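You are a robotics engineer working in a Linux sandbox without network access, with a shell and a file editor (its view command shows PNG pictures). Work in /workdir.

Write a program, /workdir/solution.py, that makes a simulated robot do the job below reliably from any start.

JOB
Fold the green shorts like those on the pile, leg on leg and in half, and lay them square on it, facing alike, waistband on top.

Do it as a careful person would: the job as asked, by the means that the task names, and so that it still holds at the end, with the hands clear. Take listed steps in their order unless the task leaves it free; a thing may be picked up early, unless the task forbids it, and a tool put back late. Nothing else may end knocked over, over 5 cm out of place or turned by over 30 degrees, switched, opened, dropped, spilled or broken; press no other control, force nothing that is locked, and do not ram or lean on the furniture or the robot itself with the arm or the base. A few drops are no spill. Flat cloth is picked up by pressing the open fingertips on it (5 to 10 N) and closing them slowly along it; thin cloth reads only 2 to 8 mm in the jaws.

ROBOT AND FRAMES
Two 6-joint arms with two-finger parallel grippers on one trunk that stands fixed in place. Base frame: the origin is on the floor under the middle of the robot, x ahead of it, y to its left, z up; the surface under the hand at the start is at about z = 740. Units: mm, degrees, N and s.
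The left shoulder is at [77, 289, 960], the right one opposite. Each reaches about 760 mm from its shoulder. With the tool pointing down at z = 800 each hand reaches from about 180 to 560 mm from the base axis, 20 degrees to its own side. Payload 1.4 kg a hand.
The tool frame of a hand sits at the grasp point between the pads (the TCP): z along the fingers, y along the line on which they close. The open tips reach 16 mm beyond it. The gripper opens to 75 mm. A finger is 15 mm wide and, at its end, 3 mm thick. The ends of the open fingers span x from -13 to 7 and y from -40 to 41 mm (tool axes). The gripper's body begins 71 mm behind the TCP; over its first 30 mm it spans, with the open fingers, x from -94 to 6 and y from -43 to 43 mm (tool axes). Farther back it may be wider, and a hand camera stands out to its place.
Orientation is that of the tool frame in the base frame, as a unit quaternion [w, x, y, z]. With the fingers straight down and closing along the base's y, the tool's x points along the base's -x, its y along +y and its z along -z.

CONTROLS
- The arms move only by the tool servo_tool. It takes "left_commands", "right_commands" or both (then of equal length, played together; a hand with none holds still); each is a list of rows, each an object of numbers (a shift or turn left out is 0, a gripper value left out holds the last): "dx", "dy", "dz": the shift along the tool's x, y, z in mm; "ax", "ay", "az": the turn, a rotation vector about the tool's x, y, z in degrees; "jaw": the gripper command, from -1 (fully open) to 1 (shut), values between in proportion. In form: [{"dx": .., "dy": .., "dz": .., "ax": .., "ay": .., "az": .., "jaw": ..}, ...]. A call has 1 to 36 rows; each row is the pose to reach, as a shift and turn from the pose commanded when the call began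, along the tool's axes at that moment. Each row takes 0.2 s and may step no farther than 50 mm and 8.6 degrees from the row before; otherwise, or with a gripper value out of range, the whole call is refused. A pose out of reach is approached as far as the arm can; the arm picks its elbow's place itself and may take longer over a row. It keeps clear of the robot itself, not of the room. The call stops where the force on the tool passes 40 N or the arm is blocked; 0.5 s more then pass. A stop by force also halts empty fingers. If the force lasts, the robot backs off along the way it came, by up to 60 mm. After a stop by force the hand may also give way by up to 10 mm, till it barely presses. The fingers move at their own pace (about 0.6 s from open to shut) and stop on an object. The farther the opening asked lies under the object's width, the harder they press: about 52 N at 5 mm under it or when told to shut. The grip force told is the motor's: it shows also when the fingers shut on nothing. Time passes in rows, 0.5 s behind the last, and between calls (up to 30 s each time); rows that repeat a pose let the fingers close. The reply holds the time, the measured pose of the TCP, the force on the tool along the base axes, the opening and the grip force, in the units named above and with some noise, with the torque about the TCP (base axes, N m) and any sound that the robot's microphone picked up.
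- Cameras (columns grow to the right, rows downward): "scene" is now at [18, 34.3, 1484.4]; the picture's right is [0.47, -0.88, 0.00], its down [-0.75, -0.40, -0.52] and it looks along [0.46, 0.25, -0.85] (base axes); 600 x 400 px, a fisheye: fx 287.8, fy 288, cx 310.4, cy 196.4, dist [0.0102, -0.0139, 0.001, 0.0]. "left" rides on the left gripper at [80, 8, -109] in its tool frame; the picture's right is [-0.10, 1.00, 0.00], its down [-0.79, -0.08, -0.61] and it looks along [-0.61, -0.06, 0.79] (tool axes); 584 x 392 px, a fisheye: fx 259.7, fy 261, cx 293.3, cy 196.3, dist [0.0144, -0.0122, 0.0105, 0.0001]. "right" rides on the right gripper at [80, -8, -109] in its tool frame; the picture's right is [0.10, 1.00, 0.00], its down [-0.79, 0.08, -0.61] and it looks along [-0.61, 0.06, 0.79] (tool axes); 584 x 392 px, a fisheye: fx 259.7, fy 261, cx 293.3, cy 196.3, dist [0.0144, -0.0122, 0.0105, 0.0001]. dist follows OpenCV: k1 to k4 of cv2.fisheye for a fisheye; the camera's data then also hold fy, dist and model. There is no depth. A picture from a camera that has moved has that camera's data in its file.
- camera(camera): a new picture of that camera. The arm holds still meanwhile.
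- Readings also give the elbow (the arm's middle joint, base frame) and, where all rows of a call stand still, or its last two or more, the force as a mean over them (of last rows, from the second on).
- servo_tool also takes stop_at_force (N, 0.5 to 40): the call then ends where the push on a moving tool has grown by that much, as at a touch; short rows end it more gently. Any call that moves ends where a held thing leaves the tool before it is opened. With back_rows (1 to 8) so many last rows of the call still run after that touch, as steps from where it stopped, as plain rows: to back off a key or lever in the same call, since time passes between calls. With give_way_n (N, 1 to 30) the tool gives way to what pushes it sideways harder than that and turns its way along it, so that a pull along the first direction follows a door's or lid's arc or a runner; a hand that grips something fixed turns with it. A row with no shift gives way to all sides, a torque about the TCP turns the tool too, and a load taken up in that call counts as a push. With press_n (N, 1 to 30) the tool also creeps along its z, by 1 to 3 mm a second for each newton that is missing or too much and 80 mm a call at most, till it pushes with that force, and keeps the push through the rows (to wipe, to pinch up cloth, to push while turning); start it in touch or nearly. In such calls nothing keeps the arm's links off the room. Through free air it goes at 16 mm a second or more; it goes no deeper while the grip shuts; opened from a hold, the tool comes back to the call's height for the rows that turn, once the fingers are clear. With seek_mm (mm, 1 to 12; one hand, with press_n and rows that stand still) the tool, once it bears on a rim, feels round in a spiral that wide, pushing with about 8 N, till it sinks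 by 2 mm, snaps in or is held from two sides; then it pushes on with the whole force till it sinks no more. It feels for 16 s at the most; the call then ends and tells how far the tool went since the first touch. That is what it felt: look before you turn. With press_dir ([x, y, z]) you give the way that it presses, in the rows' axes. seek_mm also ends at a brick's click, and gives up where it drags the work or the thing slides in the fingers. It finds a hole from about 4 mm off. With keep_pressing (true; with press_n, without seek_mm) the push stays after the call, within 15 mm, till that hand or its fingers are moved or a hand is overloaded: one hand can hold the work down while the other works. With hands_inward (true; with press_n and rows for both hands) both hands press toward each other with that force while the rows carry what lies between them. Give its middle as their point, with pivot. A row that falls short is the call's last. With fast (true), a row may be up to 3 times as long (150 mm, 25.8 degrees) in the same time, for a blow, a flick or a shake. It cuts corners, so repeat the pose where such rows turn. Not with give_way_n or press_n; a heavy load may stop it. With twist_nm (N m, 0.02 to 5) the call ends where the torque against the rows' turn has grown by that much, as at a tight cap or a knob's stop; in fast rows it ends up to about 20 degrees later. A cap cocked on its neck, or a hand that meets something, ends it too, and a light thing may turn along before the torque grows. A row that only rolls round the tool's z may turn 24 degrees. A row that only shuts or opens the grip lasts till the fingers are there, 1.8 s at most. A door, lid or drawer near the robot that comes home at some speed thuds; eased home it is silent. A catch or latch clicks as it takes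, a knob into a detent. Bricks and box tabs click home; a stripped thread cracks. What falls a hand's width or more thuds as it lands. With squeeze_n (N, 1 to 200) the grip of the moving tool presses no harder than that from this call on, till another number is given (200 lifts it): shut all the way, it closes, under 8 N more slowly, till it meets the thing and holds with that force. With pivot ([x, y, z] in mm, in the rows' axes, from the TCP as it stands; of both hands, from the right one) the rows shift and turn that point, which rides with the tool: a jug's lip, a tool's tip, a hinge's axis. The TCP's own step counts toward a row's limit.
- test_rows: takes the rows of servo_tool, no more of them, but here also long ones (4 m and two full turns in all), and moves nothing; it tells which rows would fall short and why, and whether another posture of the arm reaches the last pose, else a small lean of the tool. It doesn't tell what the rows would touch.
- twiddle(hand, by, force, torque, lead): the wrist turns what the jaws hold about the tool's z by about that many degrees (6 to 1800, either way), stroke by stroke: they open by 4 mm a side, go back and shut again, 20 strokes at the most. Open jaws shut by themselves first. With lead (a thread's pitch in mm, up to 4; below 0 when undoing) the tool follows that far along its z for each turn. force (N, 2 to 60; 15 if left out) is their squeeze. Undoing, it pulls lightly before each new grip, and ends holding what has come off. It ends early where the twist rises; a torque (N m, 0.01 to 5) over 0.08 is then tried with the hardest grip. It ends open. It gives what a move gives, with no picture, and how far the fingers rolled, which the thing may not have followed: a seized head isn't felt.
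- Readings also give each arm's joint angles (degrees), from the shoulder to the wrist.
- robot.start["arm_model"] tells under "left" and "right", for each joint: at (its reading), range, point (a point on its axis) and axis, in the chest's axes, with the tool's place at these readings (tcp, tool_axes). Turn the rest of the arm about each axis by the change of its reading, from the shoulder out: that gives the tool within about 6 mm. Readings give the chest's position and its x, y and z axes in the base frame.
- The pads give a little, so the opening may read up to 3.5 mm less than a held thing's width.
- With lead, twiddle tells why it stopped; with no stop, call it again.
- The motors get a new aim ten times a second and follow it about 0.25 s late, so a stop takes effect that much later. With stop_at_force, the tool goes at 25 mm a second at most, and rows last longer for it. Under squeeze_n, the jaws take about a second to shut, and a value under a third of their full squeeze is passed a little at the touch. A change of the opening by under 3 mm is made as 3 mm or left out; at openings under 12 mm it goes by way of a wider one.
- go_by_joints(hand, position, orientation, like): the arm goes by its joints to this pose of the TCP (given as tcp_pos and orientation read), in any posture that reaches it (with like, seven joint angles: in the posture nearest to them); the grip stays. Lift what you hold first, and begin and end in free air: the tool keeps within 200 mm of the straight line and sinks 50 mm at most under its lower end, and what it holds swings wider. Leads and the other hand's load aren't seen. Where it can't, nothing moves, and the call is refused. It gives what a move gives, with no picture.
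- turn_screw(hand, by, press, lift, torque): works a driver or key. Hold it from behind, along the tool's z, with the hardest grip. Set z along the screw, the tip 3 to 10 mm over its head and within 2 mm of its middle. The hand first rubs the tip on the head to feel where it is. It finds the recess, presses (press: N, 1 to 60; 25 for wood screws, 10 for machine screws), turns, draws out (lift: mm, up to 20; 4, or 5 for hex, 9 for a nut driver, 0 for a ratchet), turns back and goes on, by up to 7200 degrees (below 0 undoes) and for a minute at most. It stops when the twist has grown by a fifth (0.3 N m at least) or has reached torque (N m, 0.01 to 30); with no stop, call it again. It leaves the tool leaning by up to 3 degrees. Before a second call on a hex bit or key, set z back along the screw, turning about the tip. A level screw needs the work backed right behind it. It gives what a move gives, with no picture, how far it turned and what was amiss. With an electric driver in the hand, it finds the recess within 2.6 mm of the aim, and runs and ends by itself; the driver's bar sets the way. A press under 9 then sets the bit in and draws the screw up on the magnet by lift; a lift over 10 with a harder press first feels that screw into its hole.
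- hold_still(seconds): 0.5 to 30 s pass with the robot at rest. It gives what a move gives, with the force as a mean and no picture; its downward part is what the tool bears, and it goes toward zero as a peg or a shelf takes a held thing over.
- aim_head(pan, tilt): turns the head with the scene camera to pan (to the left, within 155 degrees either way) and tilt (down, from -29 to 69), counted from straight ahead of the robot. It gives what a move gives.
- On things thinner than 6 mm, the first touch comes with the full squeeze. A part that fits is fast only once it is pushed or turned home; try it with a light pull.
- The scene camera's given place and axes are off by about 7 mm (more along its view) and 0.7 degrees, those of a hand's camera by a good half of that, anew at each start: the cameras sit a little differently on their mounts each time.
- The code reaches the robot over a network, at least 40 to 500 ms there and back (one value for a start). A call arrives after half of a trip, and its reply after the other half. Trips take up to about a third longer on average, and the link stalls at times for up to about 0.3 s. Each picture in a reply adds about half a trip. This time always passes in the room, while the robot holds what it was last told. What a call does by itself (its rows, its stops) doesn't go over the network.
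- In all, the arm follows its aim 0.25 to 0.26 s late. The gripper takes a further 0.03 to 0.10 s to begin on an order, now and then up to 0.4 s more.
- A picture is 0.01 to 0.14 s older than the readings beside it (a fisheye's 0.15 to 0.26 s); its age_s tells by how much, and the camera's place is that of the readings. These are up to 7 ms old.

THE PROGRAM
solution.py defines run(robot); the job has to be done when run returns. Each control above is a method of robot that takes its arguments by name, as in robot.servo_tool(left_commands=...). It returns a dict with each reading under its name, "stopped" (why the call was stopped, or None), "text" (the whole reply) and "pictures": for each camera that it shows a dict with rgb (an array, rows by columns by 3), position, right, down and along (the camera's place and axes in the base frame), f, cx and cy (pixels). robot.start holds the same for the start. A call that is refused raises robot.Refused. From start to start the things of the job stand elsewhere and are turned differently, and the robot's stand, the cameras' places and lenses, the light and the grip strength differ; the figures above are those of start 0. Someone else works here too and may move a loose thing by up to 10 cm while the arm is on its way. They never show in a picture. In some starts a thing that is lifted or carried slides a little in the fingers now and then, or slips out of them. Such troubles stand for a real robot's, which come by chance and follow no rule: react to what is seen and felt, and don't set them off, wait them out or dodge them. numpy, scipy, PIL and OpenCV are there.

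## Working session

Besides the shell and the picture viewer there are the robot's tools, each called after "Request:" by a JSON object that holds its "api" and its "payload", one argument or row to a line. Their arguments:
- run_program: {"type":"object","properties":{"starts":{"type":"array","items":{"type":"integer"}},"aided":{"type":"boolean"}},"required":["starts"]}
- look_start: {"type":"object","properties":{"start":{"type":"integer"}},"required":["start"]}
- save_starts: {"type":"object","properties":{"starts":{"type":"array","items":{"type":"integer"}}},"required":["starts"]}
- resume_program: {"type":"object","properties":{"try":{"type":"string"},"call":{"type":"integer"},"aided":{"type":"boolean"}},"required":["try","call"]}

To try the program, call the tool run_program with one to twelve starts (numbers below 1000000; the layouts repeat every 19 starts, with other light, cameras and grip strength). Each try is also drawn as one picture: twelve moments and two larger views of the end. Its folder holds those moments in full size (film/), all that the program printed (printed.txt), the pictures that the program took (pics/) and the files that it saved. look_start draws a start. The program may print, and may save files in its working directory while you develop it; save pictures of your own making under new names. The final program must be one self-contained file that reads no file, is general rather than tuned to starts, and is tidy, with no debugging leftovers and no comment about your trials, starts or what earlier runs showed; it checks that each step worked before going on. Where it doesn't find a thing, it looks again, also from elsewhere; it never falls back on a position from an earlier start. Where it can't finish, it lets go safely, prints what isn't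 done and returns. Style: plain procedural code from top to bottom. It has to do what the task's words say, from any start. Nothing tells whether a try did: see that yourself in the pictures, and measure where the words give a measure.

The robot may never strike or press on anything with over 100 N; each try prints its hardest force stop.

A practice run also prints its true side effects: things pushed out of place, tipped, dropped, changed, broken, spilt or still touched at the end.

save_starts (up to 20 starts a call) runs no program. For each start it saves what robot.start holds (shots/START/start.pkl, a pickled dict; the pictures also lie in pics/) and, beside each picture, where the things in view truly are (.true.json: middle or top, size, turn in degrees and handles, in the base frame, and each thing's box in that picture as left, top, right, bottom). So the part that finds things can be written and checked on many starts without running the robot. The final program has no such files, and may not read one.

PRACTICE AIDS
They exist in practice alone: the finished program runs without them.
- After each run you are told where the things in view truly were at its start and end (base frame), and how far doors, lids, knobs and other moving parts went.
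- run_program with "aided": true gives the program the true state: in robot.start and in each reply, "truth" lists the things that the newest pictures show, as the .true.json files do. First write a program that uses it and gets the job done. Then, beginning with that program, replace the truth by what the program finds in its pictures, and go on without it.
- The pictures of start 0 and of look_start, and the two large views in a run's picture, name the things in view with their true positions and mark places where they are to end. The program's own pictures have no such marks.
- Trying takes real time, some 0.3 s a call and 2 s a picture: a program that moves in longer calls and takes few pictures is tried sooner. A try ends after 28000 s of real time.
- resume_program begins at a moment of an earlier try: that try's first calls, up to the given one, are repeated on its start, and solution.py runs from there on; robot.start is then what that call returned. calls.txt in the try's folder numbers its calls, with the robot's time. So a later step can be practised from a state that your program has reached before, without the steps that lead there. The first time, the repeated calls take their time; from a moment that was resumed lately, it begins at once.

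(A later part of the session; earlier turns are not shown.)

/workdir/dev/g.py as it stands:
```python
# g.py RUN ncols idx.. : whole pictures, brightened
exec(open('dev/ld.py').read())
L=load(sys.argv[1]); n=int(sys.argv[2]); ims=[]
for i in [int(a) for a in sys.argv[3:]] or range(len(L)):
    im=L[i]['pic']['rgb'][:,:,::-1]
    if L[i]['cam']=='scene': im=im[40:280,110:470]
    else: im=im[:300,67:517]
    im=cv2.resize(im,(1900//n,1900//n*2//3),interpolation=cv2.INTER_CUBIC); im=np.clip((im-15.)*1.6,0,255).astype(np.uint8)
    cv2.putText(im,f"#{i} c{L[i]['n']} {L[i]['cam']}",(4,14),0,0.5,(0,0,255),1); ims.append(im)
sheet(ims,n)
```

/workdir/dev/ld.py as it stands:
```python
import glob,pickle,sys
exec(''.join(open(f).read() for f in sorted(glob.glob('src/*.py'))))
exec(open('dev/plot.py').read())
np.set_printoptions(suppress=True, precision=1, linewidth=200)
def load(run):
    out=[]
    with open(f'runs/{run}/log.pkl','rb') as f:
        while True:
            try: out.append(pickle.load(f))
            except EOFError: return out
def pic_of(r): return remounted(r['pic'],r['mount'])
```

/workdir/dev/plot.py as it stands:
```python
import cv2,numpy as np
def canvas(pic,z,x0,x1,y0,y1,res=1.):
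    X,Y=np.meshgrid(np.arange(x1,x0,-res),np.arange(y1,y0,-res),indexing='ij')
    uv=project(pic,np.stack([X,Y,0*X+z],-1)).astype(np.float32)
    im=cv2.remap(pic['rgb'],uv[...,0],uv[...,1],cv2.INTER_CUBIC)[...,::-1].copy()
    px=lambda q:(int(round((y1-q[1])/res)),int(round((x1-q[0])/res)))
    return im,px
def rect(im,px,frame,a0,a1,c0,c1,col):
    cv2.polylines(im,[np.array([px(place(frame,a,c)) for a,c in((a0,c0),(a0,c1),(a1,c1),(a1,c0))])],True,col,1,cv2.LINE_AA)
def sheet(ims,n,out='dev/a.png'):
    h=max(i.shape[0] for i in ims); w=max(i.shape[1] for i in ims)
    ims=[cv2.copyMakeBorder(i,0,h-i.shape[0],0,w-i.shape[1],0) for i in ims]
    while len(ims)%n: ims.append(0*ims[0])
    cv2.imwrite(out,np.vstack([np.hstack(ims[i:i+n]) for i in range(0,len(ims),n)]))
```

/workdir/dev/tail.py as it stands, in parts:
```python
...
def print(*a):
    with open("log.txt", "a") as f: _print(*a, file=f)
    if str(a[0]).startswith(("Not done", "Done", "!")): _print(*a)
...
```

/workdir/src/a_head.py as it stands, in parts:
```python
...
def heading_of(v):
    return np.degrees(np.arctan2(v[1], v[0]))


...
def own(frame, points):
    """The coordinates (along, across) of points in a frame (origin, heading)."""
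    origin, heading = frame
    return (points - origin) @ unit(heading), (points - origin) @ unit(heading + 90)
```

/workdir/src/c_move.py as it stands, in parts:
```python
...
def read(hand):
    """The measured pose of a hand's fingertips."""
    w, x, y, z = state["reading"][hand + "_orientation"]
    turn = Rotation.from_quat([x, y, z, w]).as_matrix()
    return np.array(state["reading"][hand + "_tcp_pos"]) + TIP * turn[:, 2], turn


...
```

View /workdir/dev/a.png

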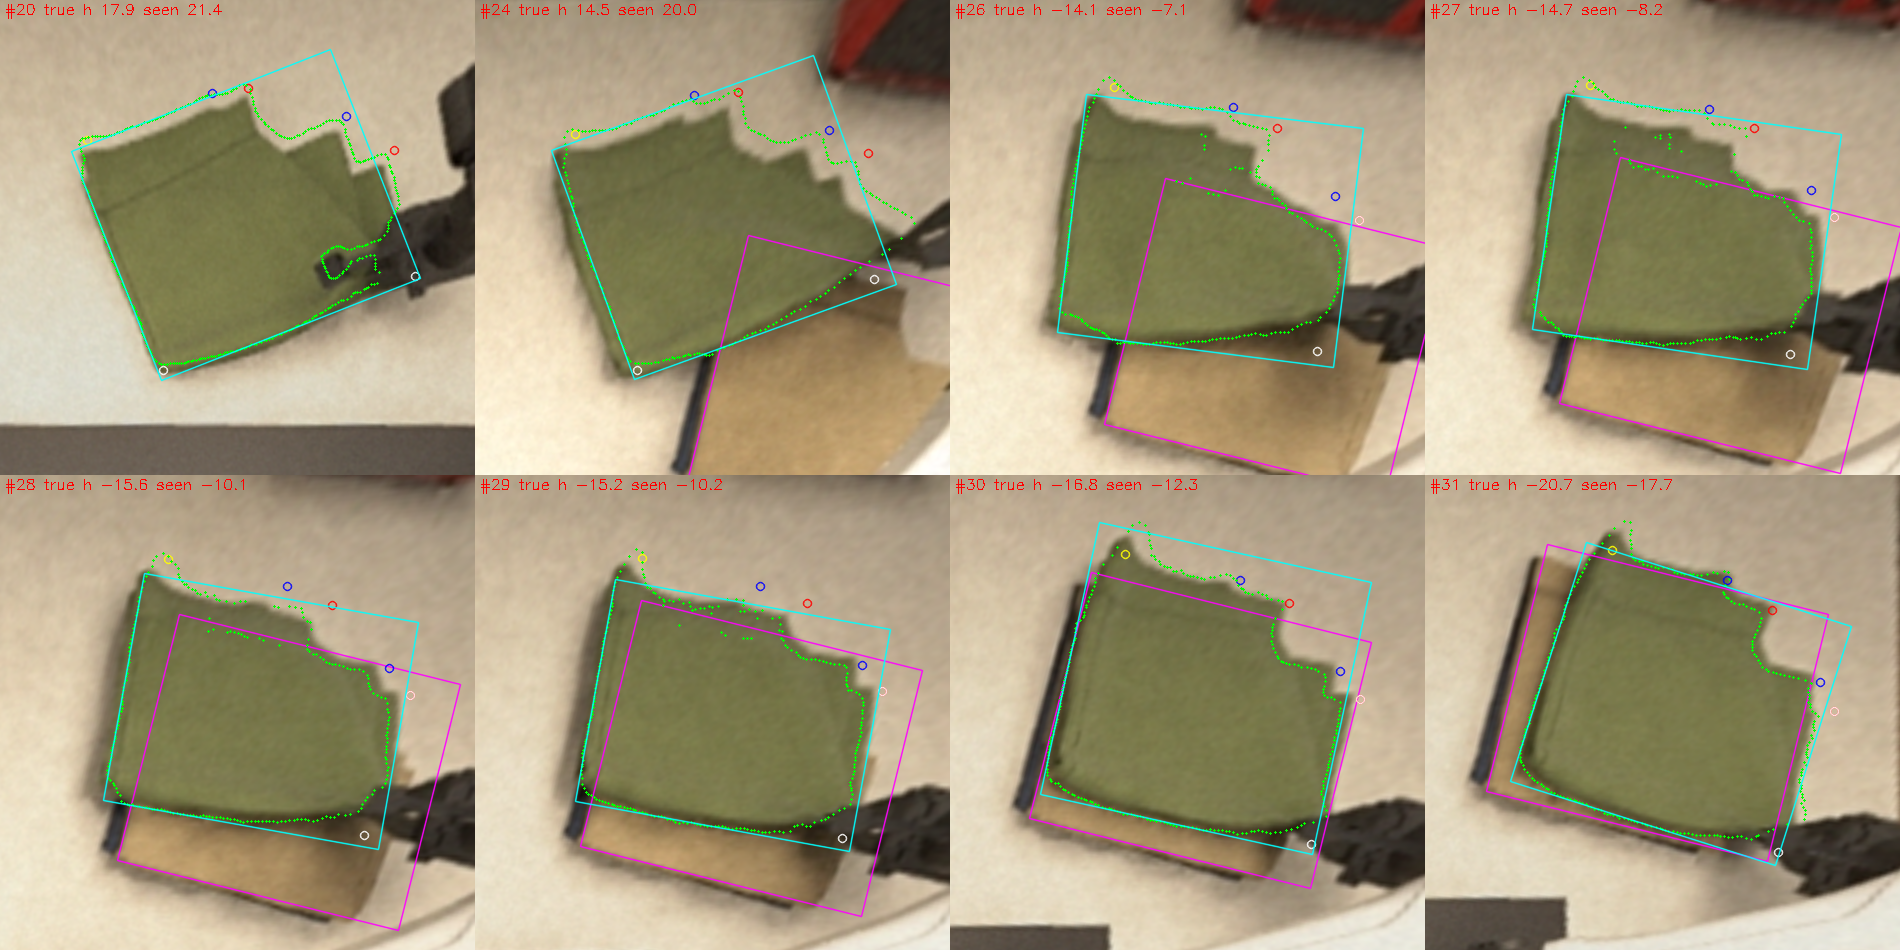

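```bash
cd /workdir && cat > dev/b2.py <<'EOF'
# b2.py RUNPREFIX : true shape in its own frame at each stage
exec(open('dev/ld.py').read())
for pre in sys.argv[1].split(','):
  for d in sorted(glob.glob(f'runs/{pre}*')):
    L=load(d[5:]); print(d[5:]); prev=None
    S=[(i,r) for i,r in enumerate(L) if r['cam']=='scene' and r['stage'] in ('flatten_crease','lay_on_pile','flatten_bundle','check_result')]
    for k,(i,r) in enumerate(S):
        t=[t for t in r['truth'] or [] if t['name']=='green shorts']
        if not t: continue
        t=t[0]; Q=np.array([*t['own_corners'],t['neck'],*t['corners']],float)
        if r['stage']=='lay_on_pile' and 0<k<len(S)-2 and S[k-1][1]['stage']=='lay_on_pile' and len(sys.argv)<3: continue
        top=2 if Q[2,2]>Q[3,2] else 3
        fr=(Q[4]*[1,1,0],heading_of(Q[4]-Q[2])-90)
        P=np.array(own(fr,Q)).T
        f=lambda ks:' '.join(f'({P[k,0]:4.0f},{P[k,1]:4.0f},{Q[k,2]-740:2.0f})' for k in ks)
        print(f"  #{i:2d} {r['stage'][:9]} h {fr[1]:5.1f} hems",f([0,1]),'waist',f([2,3]),'neck z',Q[4,2]-740,'box',f([5,6,7,8]),'top',t['top_z'])
EOF
python3 dev/b2.py 084; python3 dev/g.py 084_start6 3 14 15 17 18 19 20 2>&1 | tail -1; grep -n "look#" runs/084_start6/log.txt | cut -c1-50 | sed -n 12,22p
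```

```text
084_start1
  #15 flatten_c h   4.4 hems (-468,-290, 1) (-477,-296,18) waist (   0,-195,14) (   5,-161, 3) neck z 17.0 box (-460, -18,13) (-477,-296,18) (   0,-195,14) (  -1,   7, 9) top 764.0
  #16 flatten_c h  -2.1 hems (-452,-311, 1) (-461,-315,18) waist (  -0,-194,18) (   5,-163, 5) neck z 17.0 box (-466, -36,10) (-461,-315,18) (  -0,-194,18) (  -0,   6, 9) top 762.0
  #17 flatten_c h  -1.5 hems (-455,-308, 1) (-464,-312,17) waist (   0,-193,17) (   4,-163, 5) neck z 17.0 box (-467, -33,10) (-464,-312,17) (   0,-193,17) (  -0,   7, 9) top 762.0
  #18 flatten_c h  -1.5 hems (-455,-308, 1) (-464,-312,17) waist (   0,-193,17) (   4,-163, 5) neck z 17.0 box (-467, -33,10) (-464,-312,17) (   0,-193,17) (  -0,   7, 9) top 762.0
  #21 lay_on_pi h  14.8 hems ( -79,-295,11) ( -90,-301, 1) waist (  -0,-184,33) (   0,-163, 3) neck z 14.0 box (-267,  -3,41) (-235,-277,30) ( -79,-295,11) (  -1,   8, 7) top 804.0
  #32 lay_on_pi h   2.7 hems ( -84,-290,48) ( -90,-288,32) waist (  -0,-188,58) (   5,-158,34) neck z 47.0 box (-275,  -2,53) (-273,-265,52) ( -84,-290,48) (  -1,   9,42) top 802.0
  #33 flatten_b h   1.6 hems ( -76,-292,48) ( -82,-291,32) waist (  -0,-184,65) (  10,-159,36) neck z 44.0 box (-276,  -5,45) (-270,-271,45) ( -76,-292,48) (  -1,  10,40) top 805.0
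084_start10
084_start6
  #14 flatten_c h   7.6 hems (-483,-257, 2) (-482,-281, 2) waist (   0,-189,12) (  -4,-155, 8) neck z 19.0 box (-462,  20, 8) (-482,-281, 2) (   0,-189,12) (   0,   9,15) top 766.0
  #15 flatten_c h   1.2 hems (-470,-277, 2) (-468,-299, 3) waist (  -0,-187,12) (  -3,-154, 8) neck z 20.0 box (-470,   3, 8) (-468,-299, 3) (  -0,-187,12) (   0,   9,15) top 765.0
  #16 flatten_c h   1.8 hems (-472,-276, 1) (-471,-298, 3) waist (  -0,-188,12) (  -3,-156, 8) neck z 13.0 box (-469,   4, 8) (-471,-298, 3) (  -0,-188,12) (  -1,  10,11) top 762.0
  #17 flatten_c h   1.8 hems (-472,-276, 1) (-471,-298, 3) waist (  -0,-188,12) (  -3,-156, 8) neck z 13.0 box (-469,   4, 8) (-471,-298, 3) (  -0,-188,12) (  -1,  10,11) top 762.0
  #20 lay_on_pi h  17.9 hems ( -63,-278,10) (-114,-316, 4) waist (  -0,-185,26) (   6,-146, 4) neck z 19.0 box (-265,  -1,28) (-252,-296,20) ( -63,-278,10) (  -0,  13,11) top 806.0
  #32 lay_on_pi h -21.3 hems ( -56,-263,29) ( -79,-276, 1) waist (  -0,-187,41) (  14,-130,36) neck z 55.0 box (-268,-280,45) ( -56,-263,29) (   1,  17,45) (-257,  13,42) top 807.0
  #33 flatten_b h -22.0 hems ( -50,-265,31) ( -72,-278, 1) waist (   0,-190,46) (  17,-132,37) neck z 51.0 box (-269,-282,30) ( -50,-265,31) (   2,  17,41) (-263,   8,48) top 798.0
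084_start9
  #15 flatten_c h   7.7 hems (-495,-267, 2) (-481,-281, 4) waist (  -0,-188,23) ( -12,-181, 5) neck z 4.0 box (-461,   9,11) (-481,-281, 4) (  -0,-188,23) (   0,   0, 4) top 770.0
  #16 flatten_c h   1.5 hems (-478,-291, 2) (-462,-304, 6) waist (  -0,-186,25) ( -12,-180, 6) neck z 3.0 box (-470, -13, 8) (-462,-304, 6) (  -0,-186,25) (   0,   0, 3) top 769.0
  #17 flatten_c h   3.4 hems (-486,-281, 2) (-470,-294, 5) waist (   0,-185,26) ( -13,-183, 6) neck z 2.0 box (-469,  -4, 8) (-470,-294, 5) (   0,-185,26) (   0,   0, 2) top 770.0
  #18 flatten_c h   3.4 hems (-486,-281, 2) (-470,-294, 5) waist (   0,-185,26) ( -13,-183, 6) neck z 2.0 box (-469,  -4, 8) (-470,-294, 5) (   0,-185,26) (   0,   0, 2) top 770.0
  #21 lay_on_pi h  23.8 hems (-128,-333, 4) (-174,-327, 1) waist (  -0,-186,30) (  -6,-183, 5) neck z 5.0 box (-249,  -0,29) (-278,-285,19) (-128,-333, 4) (   0,   0, 5) top 801.0
  #33 lay_on_pi h  22.0 hems (-121,-315, 5) (-140,-294, 7) waist (  -0,-192,36) ( -14,-178,10) neck z 26.0 box (-253,  -1,62) (-303,-272,37) (-121,-315, 5) (   0,   0,26) top 813.0
  #34 flatten_b h  22.1 hems (-121,-315, 6) (-140,-291, 9) waist (  -0,-189,39) ( -15,-177,10) neck z 22.0 box (-261,   4,45) (-303,-272,39) (-121,-315, 6) (   0,   0,22) top 799.0
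64:  41 look#11 right
68:  43 look#12 right
72:  45 look#13 left
91:  59 look#14 scene
102:  68 look#15 scene
111:  75 look#16 scene
114:  76 look#17 scene
119:  79 look#18 left
123:  82 look#19 right
145: 102 look#20 scene
150: 104 look#21 scene
```

View /workdir/dev/a.png

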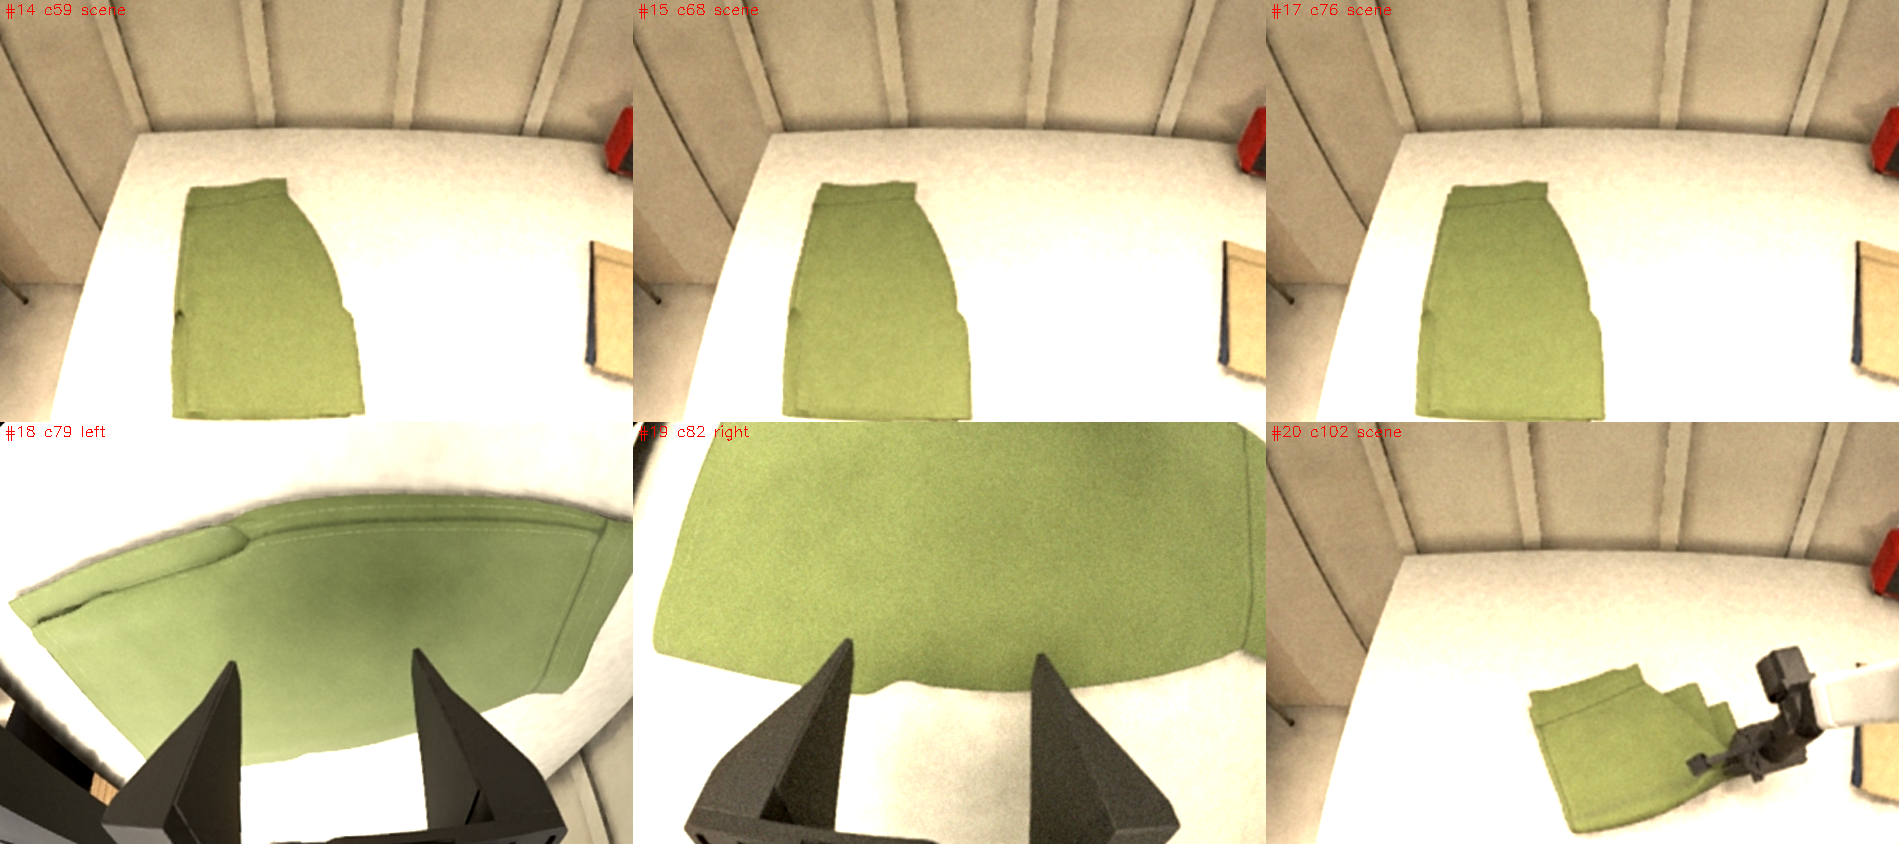

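```bash
cd /workdir && sed -n 116,144p runs/084_start6/log.txt | cut -c1-230; sed -n 128,154p runs/084_start9/log.txt | cut -c1-230; grep -l "===== lay_on_pile" runs/*/log.txt | tr '\n' ' '
```

```text
===== fold_in_half after call 76
  77 servo t=168.7 [6s] L [436 306 857] [-89  18   0] F=[-1  0  0] M=-0.02 w=75.0 g=0  TEXT stops so far: 1, the hardest at 40 N
  78 servo t=170.3 [2s] L [444 306 833] [-89  18   1] F=[0 1 1] M=-0.00 w=69.9 g=0  TEXT stops so far: 1, the hardest at 40 N
  79 look#18 left
      tip_error [1.9, -2.4, 5.7, -0.9, -0.7, 0.1]
  80 servo t=176.9 [7s] R [437  67 857] [-77 -30   1] F=[-2 -2  0] M=-0.04 w=74.7 g=0  TEXT stops so far: 1, the hardest at 40 N
  81 servo t=178.0 [2s] R [437  69 828] [-76 -30   1] F=[ 0 -1  2] M=0.04 w=69.5 g=0  TEXT stops so far: 1, the hardest at 40 N
  82 look#19 right
      tip_error [-0.3, -7.4, 0.3, -0.2, 2.3, -2.0]
  83 servo t=180.1 [2s] L [442 311 778] [-89  18   1] F=[0 1 1] M=-0.01 w=69.9 g=0 | R [430  78 771] [-77 -30   0] F=[-4 -2  1] M=-0.02 w=69.5 g=0  TEXT stops so far: 1, the hardest at 40 N
  84 servo t=182.2 [13s] L [431 310 742] [-89  18  -1] F=[-2  0  8] M=-0.21 w=69.9 g=0 | R [434  76 745] [-77 -29   1] F=[-4 -3 11] M=-0.28 w=69.3 g=0  TEXT stops so far: 1, the hardest at 40 N
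  85 servo t=183.3 [10s] L [431 309 743] [-88  18   0] F=[ 1  1 11] M=0.32 w=69.9 g=0 | R [433  80 745] [-76 -31   2] F=[ 1 -1 14] M=0.05 w=69.5 g=0  TEXT stops so far: 1, the hardest at 40 N
  86 servo t=184.4 [7s] L [430 310 742] [-88  17   0] F=[-2  0  9] M=0.11 w=69.9 g=0 | R [434  80 746] [-77 -31   2] F=[ 0 -1 12] M=0.09 w=69.5 g=0  TEXT stops so far: 1, the hardest at 40 N
  87 servo t=185.8 [9s] L [431 310 770] [-89  18  -1] F=[ 0  0 -1] M=-0.06 w=69.9 g=0 | R [433  79 771] [-77 -31   2] F=[ 2  1 -1] M=-0.03 w=69.5 g=0  TEXT stops so far: 1, the hardest at 40 N
  88 servo t=187.1 [2s] L [445 311 773] [-89  18   1] F=[-1  1  1] M=0.04 w=69.9 g=0 | R [423  80 763] [-78 -30   1] F=[ 0 -1  0] M=0.04 w=69.5 g=0  TEXT stops so far: 1, the hardest at 40 N
  89 servo t=189.2 [11s] L [437 308 742] [-89  18  -1] F=[-1  0  9] M=0.09 w=70.1 g=1 | R [424  78 746] [-78 -29   1] F=[-4 -2 11] M=-0.07 w=69.5 g=0  TEXT stops so far: 1, the hardest at 40 N
  90 servo t=190.7 [11s] L [438 309 770] [-89  18   0] F=[ 0  1 -2] M=-0.04 w=69.9 g=0 | R [425  79 772] [-78 -31   2] F=[2 2 0] M=-0.01 w=69.5 g=0  TEXT stops so far: 1, the hardest at 40 N
  91 servo t=192.2 [2s] L [445 311 770] [-89  18   1] F=[0 0 1] M=0.03 w=69.9 g=0 | R [432  84 776] [-77 -31   3] F=[1 0 1] M=0.02 w=69.5 g=0  TEXT stops so far: 1, the hardest at 40 N
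  92 servo t=194.4 [14s] L [438 309 742] [-88  17  -1] F=[-2  0  9] M=-0.02 w=69.9 g=0 | R [429  78 745] [-78 -29   1] F=[-3 -4 14] M=-0.02 w=69.5 g=0  TEXT stops so far: 1, the hardest at 40 N
  93 servo t=199.4 [56s] L [447 310 744] [-89  18   1] F=[0 0 1] M=-0.03 w=25.1 g=4 | R [431  87 752] [-77 -32   2] F=[-1  0  0] M=-0.02 w=25.6 g=0 stopped in row 9 (left hand): the held thing left the tool; the commanded pose is 
  94 servo t=201.2 [14s] L [446 308 742] [-89  18   1] F=[-2  0 10] M=-0.03 w=23.4 g=2 | R [430  84 746] [-78 -30   1] F=[ 1 -1 13] M=0.14 w=24.7 g=0  TEXT stops so far: 1, the hardest at 40 N
  95 servo t=202.9 [14s] L [446 308 742] [-89  18   1] F=[-1  0  9] M=-0.08 w=8.9 g=40 | R [430  85 746] [-78 -31   1] F=[-1  0 12] M=0.08 w=5.1 g=45  TEXT stops so far: 1, the hardest at 40 N
  96 servo t=204.5 [13s] L [447 308 744] [-89  18   1] F=[2 1 2] M=0.03 w=8.7 g=38 | R [431  88 750] [-77 -32   2] F=[ 0 -1  4] M=0.06 w=5.1 g=45  TEXT stops so far: 1, the hardest at 40 N
  97 servo t=209.4 [39s] L [ 560  148 1033] [-73  11  32] F=[ 0 -1 -2] M=0.11 w=8.2 g=35 | R [ 635  -70 1027] [-71   6  42] F=[-4  0 -3] M=0.02 w=4.4 g=41  TEXT stops so far: 1, the hardest at 40 N
  98 servo t=215.1 [73s] L [267  52 772] [-72  20  11] F=[0 0 1] M=-0.05 w=8.2 g=35 | R [ 337 -168  776] [-72  -2  11] F=[0 0 0] M=-0.11 w=4.4 g=40  TEXT stops so far: 1, the hardest at 40 N
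  99 servo t=216.4 [19s] L [265  55 770] [-72  19  11] F=[ 0 -1  0] M=-0.04 w=36.1 g=0  TEXT stops so far: 1, the hardest at 40 N
 100 servo t=218.0 [19s] L [235  64 851] [-72  17   9] F=[ 0  0 -2] M=0.05 w=36.1 g=0  TEXT stops so far: 1, the hardest at 40 N
 101 servo t=223.7 [57s] L [  86  590 1001] [75  1  1] F=[ 0 -1 -1] M=-0.05 w=75.0 g=0  TEXT stops so far: 1, the hardest at 40 N
===== lay_on_pile after call 101
===== fold_in_half after call 85
  86 servo t=173.2 [5s] L [441 302 856] [-88  18  -1] F=[-3  0  0] M=-0.02 w=74.9 g=0  
  87 servo t=174.6 [1s] L [446 302 830] [-88  18   0] F=[0 0 0] M=0.04 w=70.0 g=0  
  88 look#19 left
      tip_error [2.9, -4.0, 6.2, 2.5, 2.5, 0.0]
  89 servo t=180.6 [6s] R [428  78 855] [-77 -30   0] F=[ 0 -1  0] M=-0.00 w=74.5 g=0  
  90 servo t=181.9 [2s] R [429  81 834] [-76 -31   1] F=[0 0 0] M=0.01 w=69.6 g=0  
  91 look#20 right
      tip_error [5.7, -8.3, -6.5, -3.4, 3.9, -2.4]
  92 servo t=183.4 [4s] L [445 307 775] [-88  18   1] F=[1 2 0] M=0.07 w=70.0 g=0 | R [418  91 773] [-76 -31   0] F=[-2 -1  0] M=-0.02 w=69.6 g=0  
  93 servo t=185.3 [14s] L [436 304 745] [-88  18  -1] F=[-4  0 10] M=-0.31 w=69.6 g=0 | R [425  93 754] [-75 -30   1] F=[-3 -4 14] M=-0.38 w=69.3 g=0  
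  94 servo t=186.1 [9s] L [436 304 745] [-88  18   0] F=[-2  0 14] M=-0.33 w=69.6 g=0 | R [425  95 754] [-75 -32   4] F=[-1 -2 14] M=-0.07 w=69.3 g=0  
  95 servo t=186.9 [10s] L [436 304 745] [-88  17   3] F=[ 1  1 12] M=0.37 w=70.0 g=0 | R [425  95 754] [-75 -32   4] F=[ 0  0 13] M=-0.11 w=69.3 g=0  
  96 servo t=187.7 [10s] L [436 304 744] [-88  17   2] F=[-2  0  9] M=0.10 w=70.0 g=0 | R [425  95 754] [-75 -32   4] F=[ 0 -2 14] M=-0.12 w=69.3 g=0  
  97 servo t=188.9 [14s] L [437 304 770] [-88  18   2] F=[ 0  0 -1] M=-0.03 w=70.0 g=0 | R [418  90 772] [-76 -31   2] F=[3 1 0] M=-0.05 w=69.6 g=0  
  98 servo t=189.9 [7s] L [450 306 774] [-89  17   4] F=[0 0 0] M=0.06 w=70.0 g=0 | R [414  87 767] [-77 -30   1] F=[-2  0 -1] M=-0.00 w=69.6 g=0  
  99 servo t=191.7 [16s] L [440 304 744] [-88  17   1] F=[-2  1 11] M=-0.06 w=70.0 g=0 | R [420  87 753] [-76 -30   3] F=[-3 -2 13] M=-0.26 w=69.6 g=0  
 100 servo t=192.6 [9s] L [440 304 744] [-88  17   1] F=[-1  1 11] M=-0.11 w=70.0 g=0 | R [420  90 754] [-75 -31   4] F=[ 0 -1 14] M=-0.05 w=69.6 g=0  
 101 servo t=196.6 [38s] L [448 304 744] [-88  17   3] F=[-2  0 10] M=-0.09 w=19.6 g=4 | R [424  93 755] [-76 -32   4] F=[ 0 -1 11] M=0.05 w=18.5 g=3  
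 102 servo t=197.9 [12s] L [452 302 745] [-88  18   4] F=[-2 -1 11] M=-0.08 w=8.0 g=44 | R [425  94 755] [-76 -32   5] F=[-1  0 12] M=0.05 w=8.4 g=42  
 103 servo t=199.4 [12s] L [454 301 747] [-89  18   4] F=[0 0 2] M=-0.03 w=7.7 g=43 | R [427  96 759] [-75 -33   6] F=[-1 -1  4] M=-0.01 w=8.4 g=41  
 104 servo t=203.7 [35s] L [ 567  145 1039] [-73  12  33] F=[-4  2 -4] M=0.09 w=7.0 g=38 | R [ 631  -59 1041] [-71   4  43] F=[-6 -1 -2] M=0.07 w=8.0 g=39  
 105 servo t=209.2 [61s] L [273  49 776] [-73  21  12] F=[ 1 -3  0] M=-0.12 w=7.0 g=38 | R [ 332 -149  775] [-71  -5  11] F=[0 1 2] M=-0.04 w=8.0 g=38  
 106 servo t=210.2 [13s] L [268  53 773] [-72  20  11] F=[0 0 0] M=-0.06 w=36.0 g=0  
 107 servo t=211.6 [15s] L [235  64 850] [-72  17   9] F=[ 1 -1 -1] M=-0.00 w=36.0 g=0  
 108 servo t=217.0 [53s] L [  89  589 1001] [75  1  1] F=[ 0 -2 -1] M=-0.05 w=74.9 g=0  
===== lay_on_pile after call 108
runs/043_start1/log.txt runs/043_start13/log.txt runs/043_start2/log.txt runs/043_start8/log.txt runs/045_start1/log.txt runs/048_start1/log.txt runs/051_start1/log.txt runs/052_start1/log.txt runs/052_start13/log.txt runs/052_start2/log.txt runs/052_start8/log.txt runs/084_start1/log.txt runs/084_start6/log.txt runs/084_start9/log.txt 
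```

```bash
cd /workdir && python3 dev/b1.py 084_start1 3 21 26 28 30 31 33 && cp dev/a.png dev/b.png && python3 dev/b1.py 084_start9 3 21 26 28 30 32 34
```

```text
(no output)
```

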